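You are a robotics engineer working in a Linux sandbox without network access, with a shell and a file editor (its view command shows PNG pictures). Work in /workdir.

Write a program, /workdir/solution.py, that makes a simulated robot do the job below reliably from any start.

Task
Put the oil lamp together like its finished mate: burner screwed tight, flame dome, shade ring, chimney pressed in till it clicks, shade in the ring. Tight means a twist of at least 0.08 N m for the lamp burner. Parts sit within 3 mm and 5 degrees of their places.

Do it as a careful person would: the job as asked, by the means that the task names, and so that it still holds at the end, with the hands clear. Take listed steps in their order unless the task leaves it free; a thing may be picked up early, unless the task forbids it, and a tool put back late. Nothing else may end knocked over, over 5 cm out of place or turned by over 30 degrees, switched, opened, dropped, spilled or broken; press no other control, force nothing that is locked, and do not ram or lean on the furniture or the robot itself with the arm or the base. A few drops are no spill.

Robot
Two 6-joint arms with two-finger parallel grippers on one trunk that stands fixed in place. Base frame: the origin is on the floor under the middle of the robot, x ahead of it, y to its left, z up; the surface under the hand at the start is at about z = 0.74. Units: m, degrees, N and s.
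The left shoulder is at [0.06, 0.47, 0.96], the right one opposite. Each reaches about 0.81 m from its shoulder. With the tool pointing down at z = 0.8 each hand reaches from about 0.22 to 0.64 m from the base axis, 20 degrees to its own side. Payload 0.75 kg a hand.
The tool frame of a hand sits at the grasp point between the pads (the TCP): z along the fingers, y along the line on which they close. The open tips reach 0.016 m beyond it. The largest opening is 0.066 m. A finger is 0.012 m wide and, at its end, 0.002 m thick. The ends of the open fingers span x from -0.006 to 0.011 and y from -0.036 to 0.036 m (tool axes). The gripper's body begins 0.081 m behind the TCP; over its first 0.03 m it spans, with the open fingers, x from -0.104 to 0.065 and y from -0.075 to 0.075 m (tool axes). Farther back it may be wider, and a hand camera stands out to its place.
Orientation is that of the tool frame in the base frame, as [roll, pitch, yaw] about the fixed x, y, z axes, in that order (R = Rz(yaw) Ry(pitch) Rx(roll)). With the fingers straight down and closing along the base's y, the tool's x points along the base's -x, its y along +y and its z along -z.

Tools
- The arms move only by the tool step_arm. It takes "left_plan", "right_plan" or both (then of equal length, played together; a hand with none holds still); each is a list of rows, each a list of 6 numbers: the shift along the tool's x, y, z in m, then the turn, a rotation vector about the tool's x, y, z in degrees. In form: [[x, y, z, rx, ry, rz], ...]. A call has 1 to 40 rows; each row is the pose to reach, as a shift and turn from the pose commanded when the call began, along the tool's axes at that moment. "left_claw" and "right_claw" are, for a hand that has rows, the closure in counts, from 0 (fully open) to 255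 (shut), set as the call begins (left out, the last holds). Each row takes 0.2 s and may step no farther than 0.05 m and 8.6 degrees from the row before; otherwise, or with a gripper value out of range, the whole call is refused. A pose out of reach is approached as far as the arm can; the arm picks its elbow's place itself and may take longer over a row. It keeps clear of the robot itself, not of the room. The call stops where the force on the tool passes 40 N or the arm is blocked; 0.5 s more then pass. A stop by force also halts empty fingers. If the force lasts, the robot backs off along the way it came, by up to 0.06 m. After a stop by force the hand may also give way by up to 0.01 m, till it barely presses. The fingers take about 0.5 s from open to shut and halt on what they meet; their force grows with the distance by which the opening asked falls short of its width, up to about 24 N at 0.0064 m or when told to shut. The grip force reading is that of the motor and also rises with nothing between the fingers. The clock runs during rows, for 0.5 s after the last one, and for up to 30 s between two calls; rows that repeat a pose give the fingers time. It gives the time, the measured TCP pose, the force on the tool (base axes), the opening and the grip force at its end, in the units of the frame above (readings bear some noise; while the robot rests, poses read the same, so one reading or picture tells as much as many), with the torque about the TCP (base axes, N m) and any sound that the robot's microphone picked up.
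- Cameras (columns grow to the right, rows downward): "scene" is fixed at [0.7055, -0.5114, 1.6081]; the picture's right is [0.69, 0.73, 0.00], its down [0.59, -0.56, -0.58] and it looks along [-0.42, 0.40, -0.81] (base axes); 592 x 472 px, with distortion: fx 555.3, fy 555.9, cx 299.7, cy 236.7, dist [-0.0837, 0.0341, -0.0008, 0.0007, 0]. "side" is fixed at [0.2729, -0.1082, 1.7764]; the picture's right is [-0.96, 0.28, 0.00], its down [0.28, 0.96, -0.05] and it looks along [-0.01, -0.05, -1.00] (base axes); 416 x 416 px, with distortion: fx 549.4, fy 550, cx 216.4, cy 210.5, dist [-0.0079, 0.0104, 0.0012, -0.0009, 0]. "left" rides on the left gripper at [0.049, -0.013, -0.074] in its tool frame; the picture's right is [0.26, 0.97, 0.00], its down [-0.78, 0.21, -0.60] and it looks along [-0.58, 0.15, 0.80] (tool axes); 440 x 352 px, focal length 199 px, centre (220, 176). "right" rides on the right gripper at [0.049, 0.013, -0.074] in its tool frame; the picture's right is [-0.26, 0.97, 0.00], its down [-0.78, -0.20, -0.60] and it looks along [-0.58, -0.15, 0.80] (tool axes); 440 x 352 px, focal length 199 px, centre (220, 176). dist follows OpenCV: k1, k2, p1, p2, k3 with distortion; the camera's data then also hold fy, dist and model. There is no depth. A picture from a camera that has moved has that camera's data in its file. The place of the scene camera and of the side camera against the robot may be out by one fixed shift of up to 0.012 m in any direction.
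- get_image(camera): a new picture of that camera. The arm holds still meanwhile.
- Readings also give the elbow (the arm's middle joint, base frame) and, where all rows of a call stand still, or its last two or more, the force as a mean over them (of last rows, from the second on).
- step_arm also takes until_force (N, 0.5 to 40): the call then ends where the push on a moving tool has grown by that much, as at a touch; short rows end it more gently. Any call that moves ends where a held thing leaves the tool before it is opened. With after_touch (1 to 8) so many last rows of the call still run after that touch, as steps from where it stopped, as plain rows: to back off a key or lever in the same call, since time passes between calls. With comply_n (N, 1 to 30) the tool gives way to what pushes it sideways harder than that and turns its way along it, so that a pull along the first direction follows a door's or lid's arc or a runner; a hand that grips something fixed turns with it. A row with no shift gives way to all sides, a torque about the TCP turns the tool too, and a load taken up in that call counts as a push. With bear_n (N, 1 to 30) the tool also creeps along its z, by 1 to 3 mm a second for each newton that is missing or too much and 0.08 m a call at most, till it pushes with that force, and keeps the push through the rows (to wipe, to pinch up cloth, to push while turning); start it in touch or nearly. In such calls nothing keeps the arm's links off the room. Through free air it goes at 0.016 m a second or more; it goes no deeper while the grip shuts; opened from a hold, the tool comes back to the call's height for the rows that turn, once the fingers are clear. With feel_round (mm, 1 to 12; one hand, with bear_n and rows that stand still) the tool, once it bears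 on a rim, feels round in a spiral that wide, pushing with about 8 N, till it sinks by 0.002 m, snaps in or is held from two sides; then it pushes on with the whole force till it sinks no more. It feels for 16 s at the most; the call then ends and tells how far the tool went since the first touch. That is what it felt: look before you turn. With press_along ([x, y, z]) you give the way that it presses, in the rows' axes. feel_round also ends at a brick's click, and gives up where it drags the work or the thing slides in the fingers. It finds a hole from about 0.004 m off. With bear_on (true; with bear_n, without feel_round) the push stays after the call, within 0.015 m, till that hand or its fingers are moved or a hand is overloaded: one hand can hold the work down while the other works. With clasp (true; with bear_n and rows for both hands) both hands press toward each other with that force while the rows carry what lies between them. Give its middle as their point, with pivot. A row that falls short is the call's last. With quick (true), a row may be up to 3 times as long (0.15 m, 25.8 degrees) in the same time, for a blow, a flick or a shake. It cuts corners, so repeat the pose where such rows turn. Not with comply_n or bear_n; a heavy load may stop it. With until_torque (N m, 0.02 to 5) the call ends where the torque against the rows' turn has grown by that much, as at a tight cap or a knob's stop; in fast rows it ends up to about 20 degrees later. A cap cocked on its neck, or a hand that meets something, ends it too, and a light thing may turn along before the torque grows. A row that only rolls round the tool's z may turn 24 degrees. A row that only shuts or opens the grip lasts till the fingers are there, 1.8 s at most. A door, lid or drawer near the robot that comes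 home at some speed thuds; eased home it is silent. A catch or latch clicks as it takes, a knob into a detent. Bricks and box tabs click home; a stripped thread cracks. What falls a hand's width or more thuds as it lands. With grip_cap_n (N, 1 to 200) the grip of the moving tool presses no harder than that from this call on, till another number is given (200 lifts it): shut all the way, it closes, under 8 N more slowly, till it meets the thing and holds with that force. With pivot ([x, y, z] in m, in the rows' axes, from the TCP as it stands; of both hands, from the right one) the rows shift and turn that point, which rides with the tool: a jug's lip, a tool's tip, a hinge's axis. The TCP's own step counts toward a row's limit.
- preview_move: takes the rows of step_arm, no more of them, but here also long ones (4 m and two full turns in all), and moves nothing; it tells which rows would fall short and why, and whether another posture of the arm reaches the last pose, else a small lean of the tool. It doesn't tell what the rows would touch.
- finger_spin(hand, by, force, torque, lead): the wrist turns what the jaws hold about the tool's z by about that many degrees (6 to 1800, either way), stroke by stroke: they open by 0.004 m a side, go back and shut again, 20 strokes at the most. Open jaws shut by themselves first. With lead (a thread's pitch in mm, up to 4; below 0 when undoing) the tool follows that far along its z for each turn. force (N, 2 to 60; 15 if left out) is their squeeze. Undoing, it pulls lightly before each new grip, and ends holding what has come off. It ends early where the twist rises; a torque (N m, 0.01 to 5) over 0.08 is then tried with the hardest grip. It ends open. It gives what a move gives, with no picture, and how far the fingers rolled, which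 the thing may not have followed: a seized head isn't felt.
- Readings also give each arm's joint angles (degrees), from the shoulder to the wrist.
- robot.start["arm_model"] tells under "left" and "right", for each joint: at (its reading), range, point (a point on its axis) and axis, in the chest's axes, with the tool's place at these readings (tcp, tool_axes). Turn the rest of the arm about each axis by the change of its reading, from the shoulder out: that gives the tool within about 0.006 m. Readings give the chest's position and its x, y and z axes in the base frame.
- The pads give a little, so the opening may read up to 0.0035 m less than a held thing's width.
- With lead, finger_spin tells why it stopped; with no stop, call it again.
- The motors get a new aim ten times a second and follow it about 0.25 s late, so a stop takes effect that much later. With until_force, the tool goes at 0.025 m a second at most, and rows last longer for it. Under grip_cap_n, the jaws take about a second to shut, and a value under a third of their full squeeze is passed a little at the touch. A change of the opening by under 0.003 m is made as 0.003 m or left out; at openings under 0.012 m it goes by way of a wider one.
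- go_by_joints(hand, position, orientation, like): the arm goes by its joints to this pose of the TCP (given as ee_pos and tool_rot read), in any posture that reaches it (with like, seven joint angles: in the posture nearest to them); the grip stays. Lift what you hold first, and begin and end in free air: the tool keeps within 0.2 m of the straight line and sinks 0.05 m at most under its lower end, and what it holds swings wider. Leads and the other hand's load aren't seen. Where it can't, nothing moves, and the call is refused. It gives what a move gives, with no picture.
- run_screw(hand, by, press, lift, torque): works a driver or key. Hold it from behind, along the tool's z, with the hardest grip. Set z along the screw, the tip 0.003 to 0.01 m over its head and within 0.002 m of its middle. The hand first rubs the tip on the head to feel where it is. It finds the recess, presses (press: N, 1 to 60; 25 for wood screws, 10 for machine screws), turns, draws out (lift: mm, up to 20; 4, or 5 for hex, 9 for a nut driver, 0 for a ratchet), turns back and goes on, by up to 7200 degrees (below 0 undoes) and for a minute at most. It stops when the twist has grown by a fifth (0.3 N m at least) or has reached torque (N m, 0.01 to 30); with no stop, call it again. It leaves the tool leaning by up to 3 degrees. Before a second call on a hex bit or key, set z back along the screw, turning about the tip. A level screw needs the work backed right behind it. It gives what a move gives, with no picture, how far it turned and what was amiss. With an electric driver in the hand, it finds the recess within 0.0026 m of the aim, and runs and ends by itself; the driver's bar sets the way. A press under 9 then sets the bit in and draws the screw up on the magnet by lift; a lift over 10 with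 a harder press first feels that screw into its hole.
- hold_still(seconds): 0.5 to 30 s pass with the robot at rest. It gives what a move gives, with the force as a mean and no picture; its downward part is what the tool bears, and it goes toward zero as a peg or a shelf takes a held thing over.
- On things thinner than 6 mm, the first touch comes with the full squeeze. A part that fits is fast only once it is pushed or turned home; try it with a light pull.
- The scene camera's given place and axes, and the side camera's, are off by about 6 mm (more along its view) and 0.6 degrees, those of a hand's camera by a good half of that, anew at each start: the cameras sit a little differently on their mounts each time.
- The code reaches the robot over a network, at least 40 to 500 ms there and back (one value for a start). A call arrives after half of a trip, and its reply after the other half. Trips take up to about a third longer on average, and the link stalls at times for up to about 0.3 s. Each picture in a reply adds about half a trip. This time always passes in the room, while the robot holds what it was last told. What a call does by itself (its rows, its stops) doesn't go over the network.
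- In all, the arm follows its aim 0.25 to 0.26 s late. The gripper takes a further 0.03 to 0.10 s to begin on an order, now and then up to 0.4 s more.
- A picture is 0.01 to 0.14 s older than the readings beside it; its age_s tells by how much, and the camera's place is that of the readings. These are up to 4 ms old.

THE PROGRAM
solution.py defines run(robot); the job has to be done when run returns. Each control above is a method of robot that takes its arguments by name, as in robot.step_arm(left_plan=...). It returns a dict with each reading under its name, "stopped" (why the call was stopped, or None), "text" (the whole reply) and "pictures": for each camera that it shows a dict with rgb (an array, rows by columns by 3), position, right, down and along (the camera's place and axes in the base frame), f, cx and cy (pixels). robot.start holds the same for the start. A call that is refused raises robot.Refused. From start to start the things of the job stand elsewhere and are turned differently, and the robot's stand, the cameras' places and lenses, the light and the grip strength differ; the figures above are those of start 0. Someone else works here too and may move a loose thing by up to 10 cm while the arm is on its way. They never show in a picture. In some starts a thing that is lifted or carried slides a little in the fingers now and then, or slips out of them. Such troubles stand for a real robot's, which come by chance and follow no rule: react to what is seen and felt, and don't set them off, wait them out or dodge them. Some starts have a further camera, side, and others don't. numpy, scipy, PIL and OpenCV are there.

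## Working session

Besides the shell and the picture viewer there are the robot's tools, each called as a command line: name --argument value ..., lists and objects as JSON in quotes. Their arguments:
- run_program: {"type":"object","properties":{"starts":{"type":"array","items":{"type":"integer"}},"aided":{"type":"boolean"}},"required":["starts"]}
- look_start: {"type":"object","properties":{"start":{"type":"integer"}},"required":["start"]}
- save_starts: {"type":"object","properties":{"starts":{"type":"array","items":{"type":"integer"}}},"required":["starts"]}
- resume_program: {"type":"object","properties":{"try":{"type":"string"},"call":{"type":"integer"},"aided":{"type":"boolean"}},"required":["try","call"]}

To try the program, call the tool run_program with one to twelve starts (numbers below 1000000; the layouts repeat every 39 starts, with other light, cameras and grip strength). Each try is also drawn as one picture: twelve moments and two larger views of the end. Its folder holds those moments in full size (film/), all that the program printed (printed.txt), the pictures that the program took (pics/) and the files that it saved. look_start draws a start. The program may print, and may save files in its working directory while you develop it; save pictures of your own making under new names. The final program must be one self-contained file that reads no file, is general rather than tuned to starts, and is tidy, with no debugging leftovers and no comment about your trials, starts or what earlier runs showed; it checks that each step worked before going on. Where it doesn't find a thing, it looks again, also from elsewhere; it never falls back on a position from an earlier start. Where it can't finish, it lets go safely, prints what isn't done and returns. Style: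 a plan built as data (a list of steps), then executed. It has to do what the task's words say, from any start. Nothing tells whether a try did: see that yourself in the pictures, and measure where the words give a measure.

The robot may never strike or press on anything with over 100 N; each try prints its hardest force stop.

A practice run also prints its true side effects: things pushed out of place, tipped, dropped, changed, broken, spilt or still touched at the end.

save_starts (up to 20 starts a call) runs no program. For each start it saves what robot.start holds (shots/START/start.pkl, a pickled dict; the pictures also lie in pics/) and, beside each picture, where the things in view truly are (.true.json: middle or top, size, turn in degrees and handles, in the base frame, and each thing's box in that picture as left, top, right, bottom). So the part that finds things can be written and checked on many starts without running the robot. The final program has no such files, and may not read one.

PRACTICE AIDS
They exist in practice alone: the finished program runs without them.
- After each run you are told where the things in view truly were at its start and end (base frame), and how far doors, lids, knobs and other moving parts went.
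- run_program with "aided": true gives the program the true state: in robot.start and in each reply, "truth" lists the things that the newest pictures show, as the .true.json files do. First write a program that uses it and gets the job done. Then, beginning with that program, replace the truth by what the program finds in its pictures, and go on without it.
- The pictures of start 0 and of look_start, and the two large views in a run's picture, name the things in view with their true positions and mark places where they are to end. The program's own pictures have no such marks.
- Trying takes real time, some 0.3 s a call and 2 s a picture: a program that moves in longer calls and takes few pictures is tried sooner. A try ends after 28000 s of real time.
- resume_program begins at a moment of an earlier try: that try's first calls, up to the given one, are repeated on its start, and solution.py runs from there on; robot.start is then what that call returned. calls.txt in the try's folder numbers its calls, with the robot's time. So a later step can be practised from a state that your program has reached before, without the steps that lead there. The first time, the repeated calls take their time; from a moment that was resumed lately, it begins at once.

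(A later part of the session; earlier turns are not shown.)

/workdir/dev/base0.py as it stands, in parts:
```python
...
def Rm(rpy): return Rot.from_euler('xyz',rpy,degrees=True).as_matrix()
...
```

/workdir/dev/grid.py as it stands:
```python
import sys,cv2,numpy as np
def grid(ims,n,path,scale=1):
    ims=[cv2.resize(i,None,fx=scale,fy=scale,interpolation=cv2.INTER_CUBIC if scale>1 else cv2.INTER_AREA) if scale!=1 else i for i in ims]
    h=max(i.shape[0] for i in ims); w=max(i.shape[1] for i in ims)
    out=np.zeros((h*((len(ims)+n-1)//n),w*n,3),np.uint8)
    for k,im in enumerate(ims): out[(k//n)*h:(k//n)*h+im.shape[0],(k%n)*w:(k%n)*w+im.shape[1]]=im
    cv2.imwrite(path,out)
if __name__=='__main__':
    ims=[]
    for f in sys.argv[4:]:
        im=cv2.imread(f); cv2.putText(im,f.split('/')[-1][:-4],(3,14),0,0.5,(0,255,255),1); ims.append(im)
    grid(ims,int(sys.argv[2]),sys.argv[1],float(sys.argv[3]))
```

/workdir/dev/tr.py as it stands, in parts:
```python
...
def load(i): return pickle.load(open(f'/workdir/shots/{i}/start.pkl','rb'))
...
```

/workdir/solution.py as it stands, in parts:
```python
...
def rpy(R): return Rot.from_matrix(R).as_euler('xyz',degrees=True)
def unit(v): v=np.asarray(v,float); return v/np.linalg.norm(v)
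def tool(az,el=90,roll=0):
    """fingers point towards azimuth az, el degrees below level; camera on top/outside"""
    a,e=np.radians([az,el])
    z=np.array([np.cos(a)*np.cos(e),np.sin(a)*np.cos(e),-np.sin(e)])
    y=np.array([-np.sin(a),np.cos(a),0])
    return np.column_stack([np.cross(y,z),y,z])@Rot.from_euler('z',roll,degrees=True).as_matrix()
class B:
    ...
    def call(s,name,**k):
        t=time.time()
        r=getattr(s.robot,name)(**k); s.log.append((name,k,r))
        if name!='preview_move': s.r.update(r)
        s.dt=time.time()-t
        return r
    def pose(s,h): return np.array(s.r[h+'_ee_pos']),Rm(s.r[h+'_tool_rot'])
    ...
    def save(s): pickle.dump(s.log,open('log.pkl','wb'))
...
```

View /workdir/out/g.png

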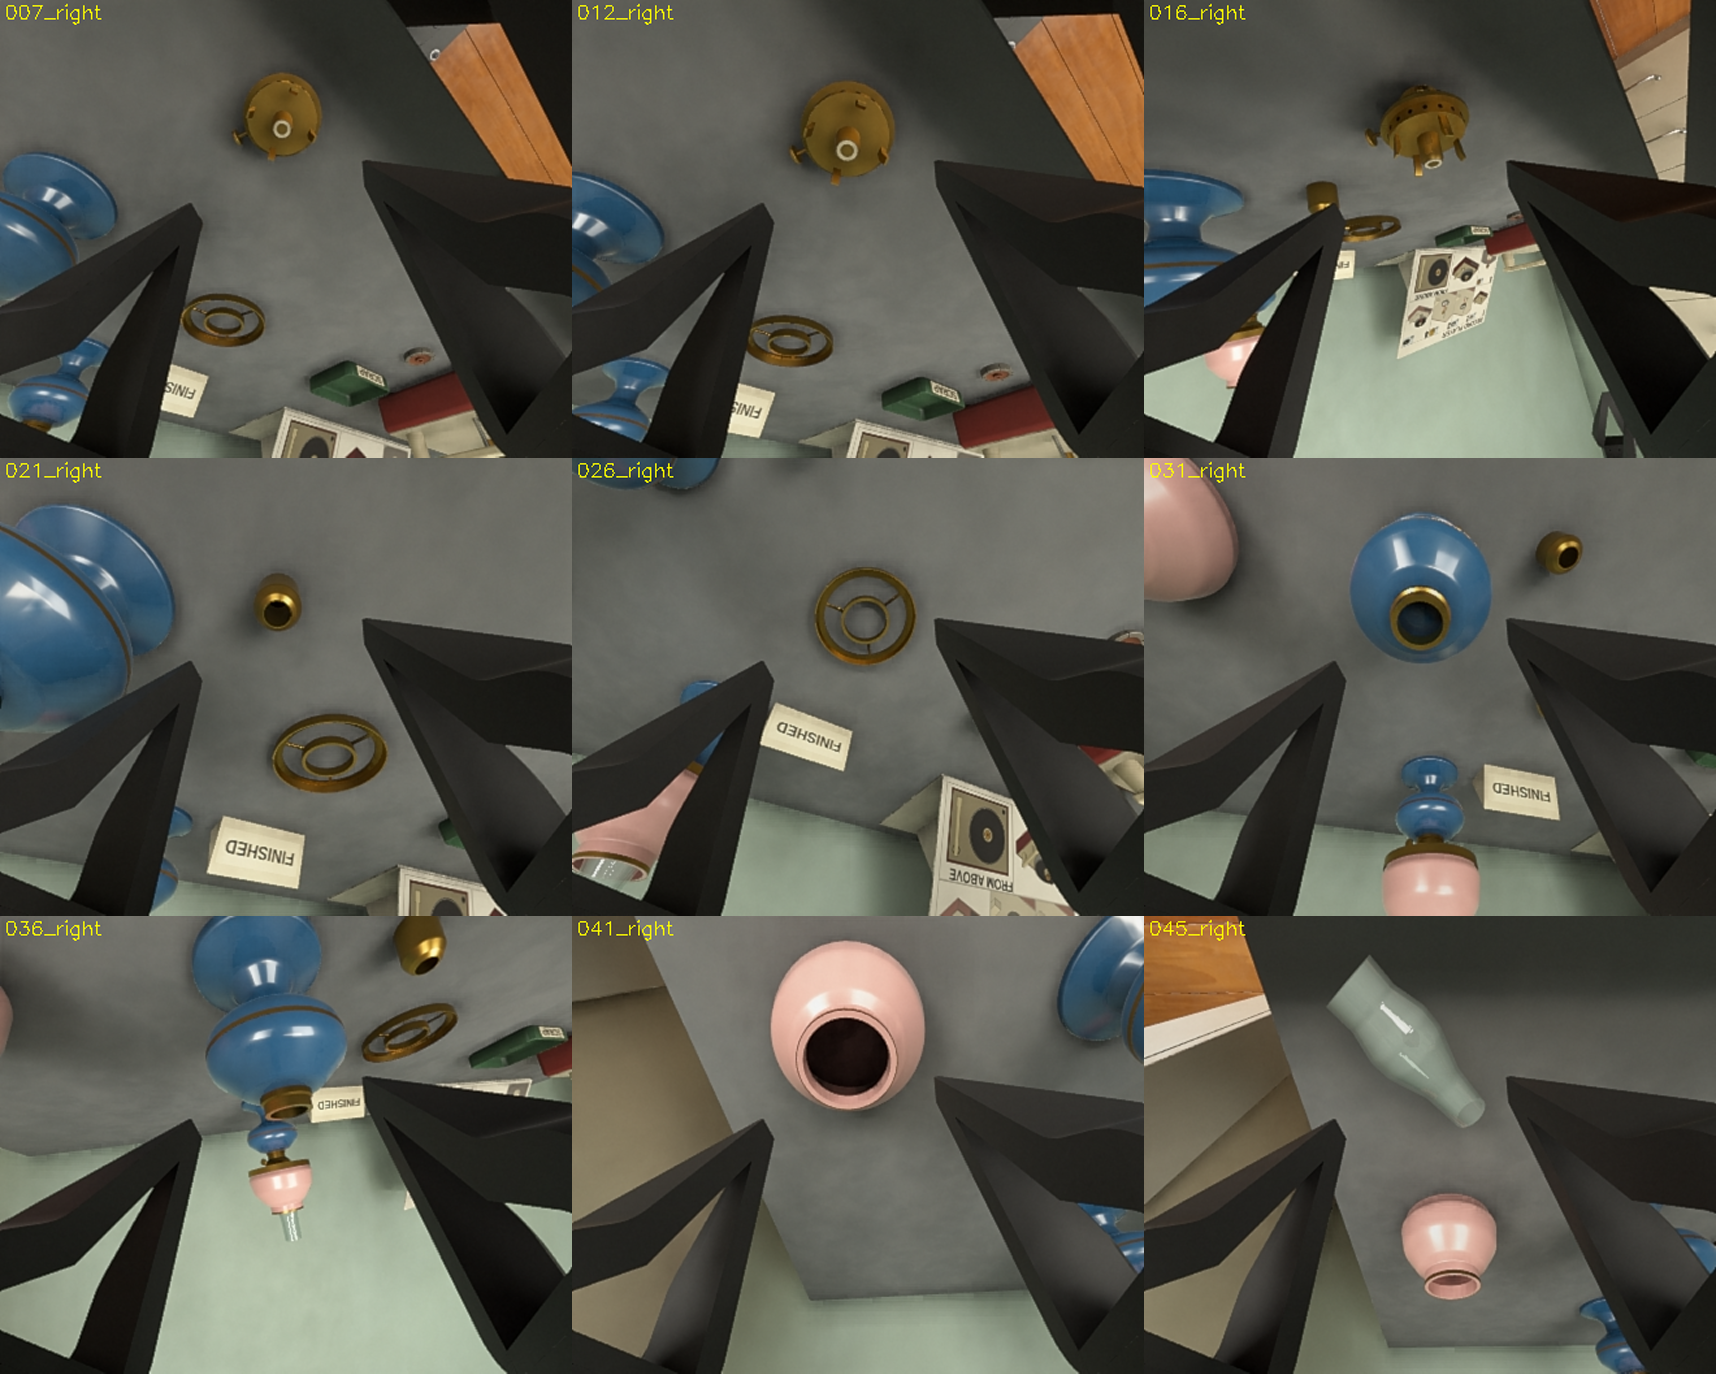

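```bash
cd /workdir; cat > dev/kin0.py <<'E'
def Rz(a): return Rot.from_euler('z',a,degrees=True).as_matrix()
def Ry(a): return Rot.from_euler('y',a,degrees=True).as_matrix()
def Rx(a): return Rot.from_euler('x',a,degrees=True).as_matrix()
SH={'left':np.array([0.06,0.47,0.96]),'right':np.array([0.06,-0.47,0.96])}
SG={'left':-1,'right':1}
UP=np.array([0.05955,0,0.3]); FORE=0.3; HAND=0.1997
T0=Ry(90)@Rz(180)
def fk(h,q):
    s=SG[h]
    R=Rz(s*q[0])@Ry(q[1]); p=SH[h]+R@UP
    R=R@Ry(q[2]-90); p=p+R[:,0]*FORE
    R=R@Rx(s*q[3])@Ry(q[4])@Rx(s*q[5]); p=p+R[:,0]*HAND
    return p,R@Ry(90)
def ik(h,p,R):
    s=SG[h]; w=p-R[:,2]*HAND-SH[h]; a=np.degrees(np.arctan2(w[1],w[0])); r=np.hypot(*w[:2]); L=np.linalg.norm(UP); d=np.linalg.norm(w)
    if d>L+FORE: return None
    off=np.degrees(np.arctan2(UP[0],UP[2]))
    q2=90-np.degrees(np.arctan2(w[2],r))-np.degrees(np.arccos((L*L+d*d-FORE**2)/(2*L*d)))-off
    q3=180-np.degrees(np.arccos((L*L+FORE**2-d*d)/(2*L*FORE)))+off
    M=(Rz(a)@Ry(q2+q3-90)).T@R@Ry(-90)
    e=Rot.from_matrix(M).as_euler('XYX',degrees=True)
    if abs(e[0])>90: e=np.array([e[0]+180,-e[1],e[2]+180]); e=(e+180)%360-180
    return np.array([s*a,q2,q3,s*e[0],e[1],s*e[2]])
E
cat dev/base0.py dev/kin0.py > dev/lib0.py; python3 - <<'E'
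import sys; sys.path.insert(0,'/workdir/dev')
from lib0 import *
L=pickle.load(open('/workdir/runs/003_start0/log.pkl','rb'))
for n,k,r in L[:30:3]:
    for h in ('left','right'):
        if h+'_ee_pos' in r:
            q=np.delete(r[h+'_joint angles'],2); p,R=fk(h,q)
            print(h,np.round((p-r[h+'_ee_pos'])*1e3,1),np.round(Rot.from_matrix(R@Rm(r[h+'_tool_rot']).T).as_rotvec(degrees=True),2),np.round(ik(h,np.array(r[h+'_ee_pos']),Rm(r[h+'_tool_rot']))-q,2))
E
```

```text
left [0.3 0.1 0. ] [0.02 0.06 0.  ] [ 0.05 -0.29  0.57 -0.04 -0.34  0.03]
right [-0.1  0.3 -0.3] [-0.01  0.08  0.1 ] [-0.04 -0.07  0.02 -0.03 -0.03  0.06]
left [-0.1 -0.2  0.1] [ 0.    0.08 -0.09] [-0.   -0.05  0.08 -0.05 -0.09  0.09]
right [-0.1 -0.3 -0.5] [-0.08  0.05  0.1 ] [ 0.   -0.06 -0.01 -0.   -0.04  0.11]
left [-0.3 -0.   0.1] [ 0.    0.08 -0.09] [-0.   -0.01  0.03 -0.05 -0.09  0.09]
right [-0.  -0.4 -0.1] [-0.11  0.    0.03] [ 0.02  0.03 -0.    0.02 -0.12  0.06]
left [-0.4 -0.2 -0.1] [ 0.    0.08 -0.09] [-0.03 -0.02  0.01 -0.06 -0.05  0.06]
right [-0.3 -0.1 -0.1] [-0.08  0.04 -0.02] [-0.06  0.02  0.01  0.3  -0.12 -0.35]
left [-0.4 -0.4  0.1] [-0.02  0.1  -0.09] [-0.04 -0.04  0.07 -0.08 -0.09  0.05]
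right [ 0.2 -0.3 -0.1] [ 0.    0.   -0.02] [ 0.04  0.35 -0.73 -0.    0.38  0.01]
left [-0.2  0.4 -0.2] [-0.02  0.1   0.01] [ 0.07  0.04 -0.08 -0.08 -0.01  0.06]
right [-0.  -0.4  0.2] [-0.   -0.01  0.01] [ 0.04  0.06 -0.07  0.01  0.    0.05]
left [-0.2  0.3 -0.3] [-0.02  0.1   0.01] [ 0.06  0.03 -0.09 -0.08  0.    0.05]
right [ 0.  -0.1  0.6] [-0.  -0.   0.1] [ 0.01  0.04  0.05  0.   -0.09  0.11]
```

```bash
cd /workdir; cat > dev/ex1.py <<'E'
class C(B):
    def __init__(s,robot):
        super().__init__(robot); s.cmd={h:s.pose(h) for h in SH}
    def q(s,h): return ik(h,*s.pose(h))
    def qm(s,h): return np.delete(s.r[h+'_joint angles'],2)
    def gbj(s,h,p,R):
        q=ik(h,np.array(p),R)
        r=s.call('go_by_joints',hand=h,position=list(map(float,p)),orientation=list(map(float,rpy(R))),like=list(map(float,np.insert(q,2,0))))
        s.cmd[h]=(np.array(p),R); s.rep(h,'gbj'); return r
    def rep(s,h,tag):
        p,R=s.cmd[h]; q=ik(h,p,R); p1,R1=s.pose(h)
        print(tag,h,np.round(p,4),'dp',np.round((p1-p)*1e3,1),'dq',np.round(s.qm(h)-q,2) if q is not None else None,'F',s.r[h+'_wrist_force'],s.r[h+'_ft_torque'],s.r['stopped'],s.r['time'])
    def path(s,h,poses,tag='path',**k):
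        p0,R0=s.cmd[h]
        rows=[list(map(float,np.r_[R0.T@(p-p0),Rot.from_matrix(R0.T@R).as_rotvec(degrees=True)])) for p,R in poses]
        r=s.call('step_arm',**{h+'_plan':rows},**k); s.cmd[h]=poses[-1]; s.rep(h,tag); return r
    def go(s,h,p,R,step=0.04,turn=7,tag='go',hold=0,**k):
        p=np.array(p,float); p0,R0=s.cmd[h]; w=Rot.from_matrix(R0.T@R).as_rotvec(degrees=True)
        n=int(min(40,max(1,np.ceil(np.linalg.norm(p-p0)/step),np.ceil(np.linalg.norm(w)/turn))))
        return s.path(h,[(p0+(p-p0)*t,R0@Rot.from_rotvec(w*t,degrees=True).as_matrix()) for t in np.arange(1,n+1)/n]+[(p,R)]*hold,tag,**k)
    def pic(s,*cams):
        for c in cams: s.call('get_image',camera=c)
E
cat dev/lib0.py dev/ex1.py > solution.py; cat >> solution.py <<'E'
def run(robot):
    b=C(robot); h='right'
    T={t['name']:t for t in robot.start['truth']}
    try:
        b.gbj('left',[0.33,0.3,1.05],tool(-30))
        R=tool(35); p=np.array([0.447,-0.204,0.90])
        b.gbj(h,p,R)
        b.call('hold_still',seconds=2); b.rep(h,'hold'); b.pic(h)
        q0=ik(h,p,R)
        for amp in (1,):
          for d in [0.3,0.6,0.9,1.2,1.5,1.8,1.5,1.2,0.9,0.6,0.3,0,-0.3,-0.6,-0.9,-1.2,-1.5,-1.8,-2.1,0]:
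            b.path(h,[fk(h,q0+d*np.array([1,-1,1,1,1,1]))],'q%.1f'%d); b.pic(h)
        b.call('hold_still',seconds=2); b.rep(h,'hold')
        for rep in range(3):
            b.go(h,p+[0.02,0.02*(rep-1),0.04*(rep%2)-0.01],R)
            b.path(h,[fk(h,q0+d*np.array([1,-1,1,1,1,1])) for d in (1.6,1.6,-1.4,-1.4,1.2,1.2,-1,-1,0.8,0.8,-0.6,-0.6,0.4,0.4,0)],'dither'); b.pic(h)
        sh=SH[h][:2]
        for n,hs in [('china lamp font',[(35,0.045,0.10),(35,0.09,0.06),(55,0.09,0.05)]),('lamp shade',[(35,0.04,0.12),(55,0.07,0.09)]),('lamp burner',[(35,0.025,0.03),(55,0.03,0.03),(75,0.035,0.02)])]:
            c=np.array(T[n]['centre']); az=np.degrees(np.arctan2(*(c[:2]-sh)[::-1]))
            for el,z,d in hs:
                R=tool(az,el); p=np.r_[c[:2]-unit(R[:2,2])*d,0.745+z]
                b.go(h,[p[0],p[1],0.92],R)
                b.go(h,p,R,step=0.025); b.pic(h,'scene')
                b.go(h,[p[0],p[1],0.92],R)
        c=np.array(T['finished oil lamp']['centre']); az=np.degrees(np.arctan2(*(c[:2]-sh)[::-1]))
        b.go(h,[0.55,-0.2,1.0],tool(az,35))
        for el,z,d in [(35,0.22,0.1),(35,0.16,0.1),(35,0.11,0.1),(35,0.08,0.085),(55,0.22,0.06)]:
            R=tool(az-15,el); p=np.r_[c[:2]-unit(R[:2,2])*d,0.745+z]
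            if z<0.15: continue
            b.go(h,p,R,step=0.025); b.pic(h)
    finally: b.save()
E
```

```text
(no output)
```

run_program --starts '[0]' --aided true

```text
start 0: the program crashed; ended at 37 s after 47 calls; force stops 0; side effects: none; picture: runs/004_start0/film.png
truly, at the start (base frame, m): china lamp font middle [0.447, -0.204, 0.788], turned -74.0 degrees; flame dome middle [0.402, -0.116, 0.753], turned 82.0 degrees; shade ring middle [0.505, -0.012, 0.744], turned -53.0 degrees; lamp shade middle [0.465, -0.384, 0.774], turned -4.0 degrees; lamp burner middle [0.283, -0.115, 0.76], turned -24.0 degrees; lamp chimney middle [0.278, -0.407, 0.76], turned 40.0 degrees; cracked idler wheel middle [0.398, 0.245, 0.745], turned -90.0 degrees; new idler wheel middle [0.308, 0.25, 0.745], turned -90.0 degrees; green scrap tray middle [0.513, 0.225, 0.751], turned -90.0 degrees; finished oil lamp middle [0.698, -0.12, 0.851], turned -120.0 degrees; tent card middle [0.678, 0.0, 0.765], turned -90.0 degrees
truly, at the end (base frame, m): china lamp font middle [0.447, -0.204, 0.788], turned -74.0 degrees; flame dome middle [0.402, -0.116, 0.753], turned 82.0 degrees; shade ring middle [0.505, -0.012, 0.744], turned -53.0 degrees; lamp shade middle [0.465, -0.384, 0.774], turned -4.0 degrees; lamp burner middle [0.283, -0.115, 0.76], turned -24.0 degrees; lamp chimney middle [0.278, -0.407, 0.76], turned 40.0 degrees; finished oil lamp middle [0.698, -0.12, 0.851], turned -120.0 degrees; new idler wheel middle [0.308, 0.25, 0.745], turned -90.0 degrees; cracked idler wheel middle [0.398, 0.245, 0.745], turned -90.0 degrees; portable record player middle [0.428, 0.44, 0.796], turned -90.0 degrees; tent card middle [0.678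, 0.0, 0.765], turned -90.0 degrees; green scrap tray middle [0.513, 0.225, 0.751], turned -90.0 degrees
0.899 ] dp [-4.  -1.2 -6.3] dq [ 0.1   0.53  0.5   0.2   0.27 -0.3 ] F [-2.7, -0.7, 1.4] [-0.1, 0.24, -0.06] None 23.8
q-0.6 right [ 0.4547 -0.2071  0.898 ] dp [-5.2 -1.6 -6.1] dq [ 0.1   0.33  0.7   0.3   0.27 -0.2 ] F [-8.9, -5.7, 0.6] [0.07, 0.02, -0.05] None 25.1
q-0.9 right [ 0.4585 -0.2087  0.8971] dp [-4.6 -1.9 -5. ] dq [ 0.1   0.03  1.   -0.   -0.03  0.1 ] F [-5.3, -3.0, 3.1] [-0.09, 0.26, -0.07] None 26.4
q-1.2 right [ 0.4623 -0.2104  0.8961] dp [-5.7 -2.  -5.9] dq [-0.    0.13  1.    0.3   0.27  0.1 ] F [-9.0, -4.5, 0.1] [0.02, 0.08, -0.08] None 27.7
q-1.5 right [ 0.4661 -0.212   0.8951] dp [-5.3 -1.9 -5.8] dq [ 0.2   0.03  1.1   0.1  -0.03 -0.  ] F [-7.5, -4.4, 1.6] [-0.05, 0.26, -0.05] None 28.9
q-1.8 right [ 0.4699 -0.2137  0.8942] dp [-4.  -1.  -6.5] dq [-0.    0.43  0.5   0.4   0.27 -0.2 ] F [-9.6, -5.9, 0.0] [0.16, -0.06, -0.03] None 30.2
q-2.1 right [ 0.4737 -0.2155  0.8932] dp [-3.9 -0.4 -6.2] dq [ 0.2   0.33  0.6  -0.   -0.03 -0.  ] F [-1.1, -0.3, 2.1] [-0.05, 0.23, -0.01] None 31.5
q0.0 right [ 0.447 -0.204  0.9  ] dp [ -1.8  -3.6 -17.1] dq [-0.1   1.63  0.8  -0.3  -0.73 -0.3 ] F [8.9, 6.0, -3.7] [0.11, -0.24, 0.03] None 32.9
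hold right [ 0.447 -0.204  0.9  ] dp [ -3.3  -4.  -16.4] dq [-0.1   1.53  0.8  -0.2  -0.33 -0.3 ] F [4.8, 3.1, -3.3] [0.09, -0.23, 0.05] None 36.0
go right [ 0.467 -0.224  0.89 ] dp [-6.2 -2.7 -6.3] dq [ 0.15  0.14  1.07 -0.2   0.19  0.45] F [-9.1, -4.8, 0.9] [-0.17, 0.23, -0.02] None 36.9
Traceback (most recent call last):
  File "solution.py", line 92, in run
    b.path(h,[fk(h,q0+d*np.array([1,-1,1,1,1,1])) for d in (1.6,1.6,-1.4,-1.4,1.2,1.2,-1,-1,0.8,0.8,-0.6,-0.6,0.4,0.4,0)],'dither'); b.pic(h)
    ~~~~~~^^^^^^^^^^^^^^^^^^^^^^^^^^^^^^^^^^^^^^^^^^^^^^^^^^^^^^^^^^^^^^^^^^^^^^^^^^^^^^^^^^^^^^^^^^^^^^^^^^^^^^^^^^^^^^^^^^^^^^^^^
  File "solution.py", line 70, in path
    r=s.call('step_arm',**{h+'_plan':rows},**k); s.cmd[h]=poses[-1]; s.rep(h,tag); return r
  File "solution.py", line 17, in call
    r=getattr(s.robot,name)(**k); s.log.append((name,k,r))
Refused: row 1 steps farther than a row can; nothing moved
```

```bash
cd /workdir; cut -c1-150 runs/004_start0/printed.txt | head -26
python3 - <<'E'
s=open('/workdir/solution.py').read()
a=s.index("        for amp in (1,):"); b=s.index("        for rep in range(3):")
s=s[:a]+s[b:]
s=s.replace("b.path(h,[fk(h,q0+d*np.array([1,-1,1,1,1,1])) for d in (1.6,1.6,-1.4,-1.4,1.2,1.2,-1,-1,0.8,0.8,-0.6,-0.6,0.4,0.4,0)]","b.path(h,[fk(h,q0+d*np.array([0.2,1,1,0.5,0.5,0.5])) for d in (0,1.4,1.4,-1.2,-1.2,1.0,1.0,-0.85,-0.85,0.7,0.7,-0.55,-0.55,0.4,0.4,-0.25,-0.25,0)]")
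open('/workdir/solution.py','w').write(s)
E
```

```text
gbj left [0.33 0.3  1.05] dp [ 0.8 -0.9 -6.9] dq [0.   1.18 0.05 0.1  0.07 0.2 ] F [7.7, -6.1, 3.0] [0.24, 0.18, 0.03] None 2.5
gbj right [ 0.447 -0.204  0.9  ] dp [-3.6 -4.2 -5.9] dq [-0.2   0.23  0.9  -0.    0.17  0.3 ] F [-8.5, -6.0, 0.1] [-0.06, 0.21, -0.02] None 4.0
hold right [ 0.447 -0.204  0.9  ] dp [-3.  -3.7 -5.9] dq [-0.1   0.23  0.8  -0.1   0.07  0.3 ] F [-6.2, -4.7, 1.2] [-0.1, 0.25, -0.03] None 6.8
q0.3 right [ 0.4431 -0.2025  0.901 ] dp [-0.2 -2.8 -7.2] dq [-0.1   0.63  0.4  -0.3  -0.23 -0.3 ] F [2.3, 0.8, 1.8] [-0.06, -0.01, 0.06] None 8.1
q0.6 right [ 0.4393 -0.201   0.902 ] dp [ 0.7 -3.2 -8.4] dq [-0.3   0.93  0.1  -0.1  -0.13 -0.2 ] F [0.6, -0.4, 0.3] [0.04, -0.28, 0.09] None 9.3
q0.9 right [ 0.4354 -0.1996  0.903 ] dp [  1.1  -2.8 -10.8] dq [-0.2   1.23  0.1  -0.3  -0.33 -0.1 ] F [5.3, 2.7, -1.0] [0.07, -0.25, 0.08] None 10.7
q1.2 right [ 0.4315 -0.1981  0.904 ] dp [  1.1  -2.6 -12.1] dq [-0.3   1.53  0.   -0.   -0.23 -0.3 ] F [7.4, 4.6, -1.9] [0.05, -0.24, 0.05] None 12.0
q1.5 right [ 0.4276 -0.1968  0.905 ] dp [ -0.   -1.9 -14.4] dq [-0.1   1.83  0.   -0.2  -0.23 -0.2 ] F [9.4, 6.8, -2.6] [0.07, -0.23, 0.06] None 13.3
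q1.8 right [ 0.4237 -0.1954  0.906 ] dp [  1.1  -2.6 -16.1] dq [-0.2   2.03 -0.1  -0.4  -0.33 -0.4 ] F [9.6, 7.2, -3.3] [0.07, -0.25, 0.02] None 14.6
q1.5 right [ 0.4276 -0.1968  0.905 ] dp [ -3.1  -1.4 -14.9] dq [ 0.1   1.73  0.2  -0.1   0.07 -0.1 ] F [5.5, 4.8, -3.7] [0.08, -0.25, 0.01] None 15.9
q1.2 right [ 0.4315 -0.1981  0.904 ] dp [ -5.5  -2.1 -13.7] dq [ 0.2   1.43  0.5   0.1   0.37 -0.1 ] F [-0.4, 0.3, -2.1] [-0.06, 0.23, -0.04] None 17.
q0.9 right [ 0.4354 -0.1996  0.903 ] dp [ -4.7  -1.7 -12.2] dq [ 0.2   1.13  0.7  -0.   -0.03  0.1 ] F [-0.2, 0.5, -1.6] [-0.06, 0.24, -0.03] None 18.
q0.6 right [ 0.4393 -0.201   0.902 ] dp [-5.4 -0.7 -9.4] dq [0.2  0.83 0.6  0.3  0.27 0.2 ] F [-7.0, -4.4, 0.0] [-0.03, 0.07, -0.04] None 19.8
q0.3 right [ 0.4431 -0.2025  0.901 ] dp [-5.3 -0.9 -6.5] dq [ 0.3   0.53  0.5  -0.    0.47  0.3 ] F [-6.0, -2.4, 1.7] [-0.09, 0.24, -0.01] None 21.2
q0.0 right [ 0.447 -0.204  0.9  ] dp [-4.8  0.  -6. ] dq [0.3  0.43 0.5  0.2  0.17 0.4 ] F [-5.1, -3.0, 1.7] [-0.09, 0.25, -0.04] None 22.4
q-0.3 right [ 0.4508 -0.2055  0.899 ] dp [-4.  -1.2 -6.3] dq [ 0.1   0.53  0.5   0.2   0.27 -0.3 ] F [-2.7, -0.7, 1.4] [-0.1, 0.24, -0.06] None 23.8
q-0.6 right [ 0.4547 -0.2071  0.898 ] dp [-5.2 -1.6 -6.1] dq [ 0.1   0.33  0.7   0.3   0.27 -0.2 ] F [-8.9, -5.7, 0.6] [0.07, 0.02, -0.05] None 25.1
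q-0.9 right [ 0.4585 -0.2087  0.8971] dp [-4.6 -1.9 -5. ] dq [ 0.1   0.03  1.   -0.   -0.03  0.1 ] F [-5.3, -3.0, 3.1] [-0.09, 0.26, -0.07] None 26.4
q-1.2 right [ 0.4623 -0.2104  0.8961] dp [-5.7 -2.  -5.9] dq [-0.    0.13  1.    0.3   0.27  0.1 ] F [-9.0, -4.5, 0.1] [0.02, 0.08, -0.08] None 27.7
q-1.5 right [ 0.4661 -0.212   0.8951] dp [-5.3 -1.9 -5.8] dq [ 0.2   0.03  1.1   0.1  -0.03 -0.  ] F [-7.5, -4.4, 1.6] [-0.05, 0.26, -0.05] None 28.9
q-1.8 right [ 0.4699 -0.2137  0.8942] dp [-4.  -1.  -6.5] dq [-0.    0.43  0.5   0.4   0.27 -0.2 ] F [-9.6, -5.9, 0.0] [0.16, -0.06, -0.03] None 30.2
q-2.1 right [ 0.4737 -0.2155  0.8932] dp [-3.9 -0.4 -6.2] dq [ 0.2   0.33  0.6  -0.   -0.03 -0.  ] F [-1.1, -0.3, 2.1] [-0.05, 0.23, -0.01] None 31.5
q0.0 right [ 0.447 -0.204  0.9  ] dp [ -1.8  -3.6 -17.1] dq [-0.1   1.63  0.8  -0.3  -0.73 -0.3 ] F [8.9, 6.0, -3.7] [0.11, -0.24, 0.03] None 32.9
hold right [ 0.447 -0.204  0.9  ] dp [ -3.3  -4.  -16.4] dq [-0.1   1.53  0.8  -0.2  -0.33 -0.3 ] F [4.8, 3.1, -3.3] [0.09, -0.23, 0.05] None 36.0
go right [ 0.467 -0.224  0.89 ] dp [-6.2 -2.7 -6.3] dq [ 0.15  0.14  1.07 -0.2   0.19  0.45] F [-9.1, -4.8, 0.9] [-0.17, 0.23, -0.02] None 36.9
Traceback (most recent call last):
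```

run_program --starts '[0]' --aided true

```text
start 0: the program ran to its end; ended at 76 s after 60 calls; force stops 0; side effects: none; picture: runs/005_start0/film.png
truly, at the start (base frame, m): china lamp font middle [0.447, -0.204, 0.788], turned -74.0 degrees; flame dome middle [0.402, -0.116, 0.753], turned 82.0 degrees; shade ring middle [0.505, -0.012, 0.744], turned -53.0 degrees; lamp shade middle [0.465, -0.384, 0.774], turned -4.0 degrees; lamp burner middle [0.283, -0.115, 0.76], turned -24.0 degrees; lamp chimney middle [0.278, -0.407, 0.76], turned 40.0 degrees; cracked idler wheel middle [0.398, 0.245, 0.745], turned -90.0 degrees; new idler wheel middle [0.308, 0.25, 0.745], turned -90.0 degrees; green scrap tray middle [0.513, 0.225, 0.751], turned -90.0 degrees; finished oil lamp middle [0.698, -0.12, 0.851], turned -120.0 degrees; tent card middle [0.678, 0.0, 0.765], turned -90.0 degrees
truly, at the end (base frame, m): china lamp font middle [0.447, -0.204, 0.788], turned -74.0 degrees; flame dome middle [0.402, -0.116, 0.753], turned 82.0 degrees; shade ring middle [0.505, -0.012, 0.744], turned -53.0 degrees; lamp shade middle [0.465, -0.384, 0.774], turned -4.0 degrees; lamp burner middle [0.283, -0.115, 0.76], turned -24.0 degrees; lamp chimney middle [0.278, -0.407, 0.76], turned 40.0 degrees; new idler wheel middle [0.308, 0.25, 0.745], turned -90.0 degrees; cracked idler wheel middle [0.398, 0.245, 0.745], turned -90.0 degrees; finished oil lamp middle [0.698, -0.12, 0.851], turned -120.0 degrees; portable record player middle [0.428, 0.44, 0.796], turned -90.0 degrees; green scrap tray middle [0.513, 0.225, 0.751], turned -90.0 degrees; tent card middle [0.678, 0.0, 0.765], turned -90.0 degrees
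[ 0.377  -0.4027  0.92  ] dp [-30.1  -3.6  20.6] dq [   2.81  -13.26   15.   -114.3   -14.24  113.7 ] F [-2.9, 1.1, -1.9] [-0.08, -0.06, -0.03] None 47.8
go right [ 0.377  -0.4027  0.815 ] dp [-29.5  -3.7 125.6] dq [   2.81  -35.3     8.08 -114.3    14.92  114.3 ] F [-5.1, -3.2, -0.5] [0.14, 0.16, 0.16] None 48.7
go right [ 0.377  -0.4027  0.92  ] dp [-29.6  -4.   21. ] dq [   2.81  -13.16   14.8  -110.7   -14.14  110.7 ] F [1.8, 2.7, -0.6] [-0.12, -0.1, -0.12] None 50.4
go right [ 0.267  -0.1404  0.92  ] dp [-24.4  -9.8  -4.5] dq [  12.14    3.92    8.95 -152.1    56.63  150.1 ] F [-1.0, -5.6, 4.1] [-0.15, 0.15, 0.0] None 52.7
go right [ 0.267  -0.1404  0.77  ] dp [ 0.7 -5.7 69.6] dq [   5.54   -9.78    6.11 -166.4   111.67  161.6 ] F [-2.4, -2.6, 6.5] [-0.22, 0.18, -0.05] None 54.4
go right [ 0.267  -0.1404  0.92  ] dp [-40.8 -11.9  53.2] dq [  16.74  -11.58    6.45 -128.9    44.03  125.6 ] F [-0.2, 1.2, -5.6] [0.08, -0.14, -0.06] None 56.7
go right [ 0.267  -0.1404  0.92  ] dp [-43.6 -11.3  58.4] dq [ 18.24 -13.02   6.69 -58.2   10.83  57.3 ] F [0.4, -6.3, -1.4] [0.09, 0.02, 0.21] None 58.0
go right [ 0.267  -0.1404  0.775 ] dp [ 0.1 -2.6 68.9] dq [   8.44  -11.46    5.96 -136.3    38.5   134.9 ] F [-0.7, -3.3, 3.9] [-0.08, 0.24, 0.03] None 60.0
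go right [ 0.267  -0.1404  0.92  ] dp [-44.7  -8.2  53.3] dq [ 18.64 -11.72   6.09 -57.8   11.23  57.3 ] F [1.3, 1.5, -4.5] [0.09, -0.01, 0.18] None 62.2
go right [ 0.2724 -0.1319  0.92  ] dp [-48.1  -8.9  61.4] dq [ 16.74 -13.32   6.88 -27.6    3.14  28.4 ] F [-2.5, -6.2, -1.3] [-0.01, -0.1, 0.05] None 64.0
go right [ 0.2724 -0.1319  0.78  ] dp [-2.7 -1.4 72. ] dq [  9.04 -12.77   6.63 -46.2    3.44  45.9 ] F [-0.9, 1.9, 3.7] [-0.19, 0.04, -0.15] None 65.9
go right [ 0.2724 -0.1319  0.92  ] dp [-45.3 -11.7  56.2] dq [ 16.04 -12.92   7.28 -27.4    2.84  27.8 ] F [0.7, 1.6, -5.8] [0.1, -0.11, 0.11] None 68.1
go right [ 0.55 -0.2   1.  ] dp [-85.7  -5.5 143.8] dq [  9.   -23.35   9.85 -54.51   3.6   49.43] F [-5.8, -3.8, -0.9] [-0.04, 0.11, -0.17] None 70.6
go right [ 0.6009 -0.1438  0.965 ] dp [-78.6  -6.6 160.8] dq [  7.95 -22.14  12.7  -25.14   6.88  19.08] F [-5.4, -6.1, -1.2] [0.15, 0.08, 0.15] None 72.2
go right [ 0.6009 -0.1438  0.905 ] dp [-57.9  -3.1 171.2] dq [  6.35 -21.55  11.39 -21.52   8.77  15.91] F [-0.4, 0.3, 2.9] [0.0, 0.0, -0.26] None 73.9
go right [ 0.6397 -0.1343  0.965 ] dp [-78.8  -4.3 172.2] dq [  7.73 -27.17  22.04 -17.32  -7.02  11.35] F [-8.6, -7.1, -4.5] [-0.01, -0.08, -0.02] None 75.7
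```

```bash
cd /workdir; cut -c1-170 runs/005_start0/printed.txt | head -24; python3 - <<'E'
import pickle
L=pickle.load(open('/workdir/runs/005_start0/log.pkl','rb'))
for i,(n,k,r) in enumerate(L):
    if n=='step_arm':
        t=r['text'].split('\n'); ex=[x for x in t if not x.startswith(('time','left_','right_','chest'))]
        if len(ex)>1 or r['stopped']: print(i,r['stopped'],ex, r['right_joint angles'])
E
```

```text
gbj left [0.33 0.3  1.05] dp [ 0.8 -0.9 -6.8] dq [ 0.    1.38 -0.25  0.    0.47  0.1 ] F [7.8, -6.3, 2.9] [0.23, 0.18, 0.03] None 2.4
gbj right [ 0.447 -0.204  0.9  ] dp [-3.8 -3.8 -6. ] dq [-0.2   0.13  1.    0.2   0.07 -0.  ] F [-8.9, -6.1, 0.0] [-0.19, 0.13, 0.03] None 4.0
hold right [ 0.447 -0.204  0.9  ] dp [-3.3 -3.3 -6.1] dq [-0.2   0.23  0.9   0.2  -0.03 -0.  ] F [-6.7, -5.1, 0.2] [-0.2, 0.11, 0.0] None 6.8
go right [ 0.467 -0.224  0.89 ] dp [-4.2 -5.2 -7.4] dq [-0.35  0.24  1.17  0.1  -0.11 -0.05] F [-7.3, -5.3, 1.2] [-0.04, 0.18, -0.02] None 8.1
dither right [ 0.447 -0.204  0.9  ] dp [-2.1 -3.3 -9.8] dq [-0.2   0.83  0.6  -0.1  -0.23 -0.1 ] F [6.4, 4.7, 0.6] [-0.08, 0.26, -0.02] None 12.4
go right [ 0.467 -0.204  0.93 ] dp [-2.3 -3.5 -6.7] dq [-0.17  0.01  1.19 -0.1  -0.61  0.13] F [-9.7, -6.0, -1.2] [0.19, -0.08, -0.05] None 13.7
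dither right [ 0.447 -0.204  0.9  ] dp [ -3.3  -3.1 -11.7] dq [-0.1   1.13  0.5   0.    0.17 -0.3 ] F [4.7, 2.6, -1.6] [-0.11, 0.22, 0.0] None 18.0
go right [ 0.467 -0.184  0.89 ] dp [-3.7 -3.7 -6. ] dq [-0.1  -0.05  1.27 -0.   -0.32 -0.2 ] F [-10.1, -6.8, -0.9] [0.17, -0.16, 0.02] None 19.4
dither right [ 0.447 -0.204  0.9  ] dp [ -4.1  -2.  -10.8] dq [ 0.1   0.93  0.7  -0.1  -0.13 -0.1 ] F [-3.7, -2.5, -1.1] [0.19, -0.15, 0.01] None 23.7
go right [ 0.3646 -0.2606  0.92  ] dp [-2.1 -2.1 -7.6] dq [-0.1   0.6   0.16  0.2   0.94 -0.2 ] F [6.3, 3.0, -4.7] [-0.09, 0.06, 0.05] None 26.4
go right [ 0.3646 -0.2606  0.79  ] dp [-4.  -2.8 -1.8] dq [ 0.2  -0.32  0.6   0.4   0.73 -0.3 ] F [-2.1, -2.6, 5.9] [-0.13, 0.17, 0.1] None 28.4
go right [ 0.3646 -0.2606  0.92  ] dp [ -4.   -1.1 -10.4] dq [ 0.2   1.1   0.46  0.2   0.04 -0.2 ] F [0.2, -0.1, -7.5] [0.07, -0.15, 0.06] None 30.6
go right [ 0.3976 -0.238   0.92  ] dp [-4.7 -2.2 -5.2] dq [ 0.4   0.    0.87  2.1   0.02 -1.6 ] F [-4.2, -4.9, -0.3] [0.12, -0.22, 0.05] None 31.8
go right [ 0.3976 -0.238   0.835 ] dp [-2.7  0.3 -1.9] dq [ 0.4  -0.13  0.12  0.5   0.7  -0.5 ] F [-1.0, 0.6, 5.2] [-0.13, 0.18, -0.07] None 33.4
go right [ 0.3976 -0.238   0.92  ] dp [ -5.7  -2.  -12.1] dq [ 0.3   1.    0.87  0.5   0.02 -0.5 ] F [0.5, -0.3, -7.5] [0.05, -0.16, 0.04] None 35.4
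go right [ 0.4058 -0.2323  0.92  ] dp [-5.1 -2.8 -5.3] dq [-0.   -0.18  1.18  0.1  -0.5  -0.2 ] F [-5.5, -4.0, -0.7] [0.14, -0.1, 0.0] None 36.7
go right [ 0.4058 -0.2323  0.835 ] dp [-1.1 -0.4 -0.2] dq [-0.   -0.1   0.06  1.2   0.44 -1.3 ] F [0.8, 0.2, 4.4] [-0.16, 0.13, 0.04] None 38.3
go right [ 0.4058 -0.2323  0.92  ] dp [ -3.9  -4.6 -15.2] dq [-0.3   1.32  1.08  0.6  -0.6  -1.  ] F [1.4, 0.5, -7.2] [0.18, -0.12, -0.05] None 40.3
go right [ 0.3476 -0.4089  0.92  ] dp [-2.5  1.7 -5.8] dq [ 1.110e+00  7.600e-01  7.000e-02 -1.754e+02  2.577e+01  1.754e+02] F [7.4, 2.2, -2.4] [0.04, 0.24, -0.02] None 
go right [ 0.3476 -0.4089  0.785 ] dp [ 1.2 -1.  79.3] dq [   1.51  -34.52    1.71 -175.5   103.32  175.5 ] F [0.3, -1.2, 5.9] [-0.02, 0.21, 0.1] None 44.5
go right [ 0.3476 -0.4089  0.92  ] dp [-1.8  1.7 18.5] dq [   2.81   -5.34   -2.93 -129.4    17.67  128.5 ] F [-0.4, 1.6, -2.5] [0.0, 0.07, 0.09] None 46.8
go right [ 0.377  -0.4027  0.92  ] dp [-30.1  -3.6  20.6] dq [   2.81  -13.26   15.   -114.3   -14.24  113.7 ] F [-2.9, 1.1, -1.9] [-0.08, -0.06, -0.03] None 47.8
go right [ 0.377  -0.4027  0.815 ] dp [-29.5  -3.7 125.6] dq [   2.81  -35.3     8.08 -114.3    14.92  114.3 ] F [-5.1, -3.2, -0.5] [0.14, 0.16, 0.16] None 48.7
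go right [ 0.377  -0.4027  0.92  ] dp [-29.6  -4.   21. ] dq [   2.81  -13.16   14.8  -110.7   -14.14  110.7 ] F [1.8, 2.7, -0.6] [-0.12, -0.1, -0.12] None 50.4
30 None ['right hand out of reach, approached as far as the arm can: row 3 (row 3: joint 4, 6 at its end (1 is at the shoulder); short by 0.014 m and 2.0 degrees)', "right joints allow a turn about the tool's z of: [0.0, -350.0]"] [13.5, -4.9, 0.0, 165.5, -175.5, 34.9, 175.5]
33 None ["right hand out of reach, approached as far as the arm can: row 3 (row 3: the arm can't take that pose from this posture; short by 0.019 m and 0.0 degrees)", "right joints allow a turn about the tool's z of: [60.0, -310.0]"] [14.8, -29.8, 0.0, 159.6, -129.4, 4.6, 128.5]
34 None ["right hand out of reach, approached as far as the arm can: row 1 (row 1: the arm can't take that pose from this posture; short by 0.008 m and 6.0 degrees)", "right joints allow a turn about the tool's z of: [70.0, -300.0]"] [14.8, -30.1, 0.0, 158.9, -114.3, 3.7, 113.7]
35 None ["right hand out of reach, approached as far as the arm can: row 1 (row 1: the arm can't take that pose from this posture; short by 0.019 m and 0.0 degrees)", "right joints allow a turn about the tool's z of: [60.0, -310.0]"] [14.8, -29.8, 0.0, 158.7, -114.3, 3.8, 114.3]
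38 None ["right hand out of reach, approached as far as the arm can: row 1 (row 1: the arm can't take that pose from this posture; short by 0.033 m and 0.0 degrees)", "right joints allow a turn about the tool's z of: [70.0, -300.0]"] [14.8, -30.0, 0.0, 158.7, -110.7, 3.8, 110.7]
40 None ["right hand out of reach, approached as far as the arm can: row 5 (row 5: the arm would meet the robot's body; short by 0.024 m and 0.0 degrees)", "right joints allow a turn about the tool's z of: [10.0, 0.0]"] [63.4, 21.9, 0.0, 151.1, -166.4, 60.0, 161.6]
```

```bash
cd /workdir; ls runs/005_start0/pics/*right.png; python3 dev/grid.py out/g.png 3 1.3 $(ls runs/005_start0/pics/*right.png | sed -n '6,8p;9p;11p;12p;14,16p')
```

```text
runs/005_start0/pics/000_right.png
runs/005_start0/pics/005_right.png
runs/005_start0/pics/009_right.png
runs/005_start0/pics/013_right.png
runs/005_start0/pics/017_right.png
runs/005_start0/pics/020_right.png
runs/005_start0/pics/025_right.png
runs/005_start0/pics/030_right.png
runs/005_start0/pics/036_right.png
runs/005_start0/pics/041_right.png
runs/005_start0/pics/047_right.png
runs/005_start0/pics/052_right.png
runs/005_start0/pics/059_right.png
runs/005_start0/pics/065_right.png
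runs/005_start0/pics/067_right.png
runs/005_start0/pics/069_right.png
```

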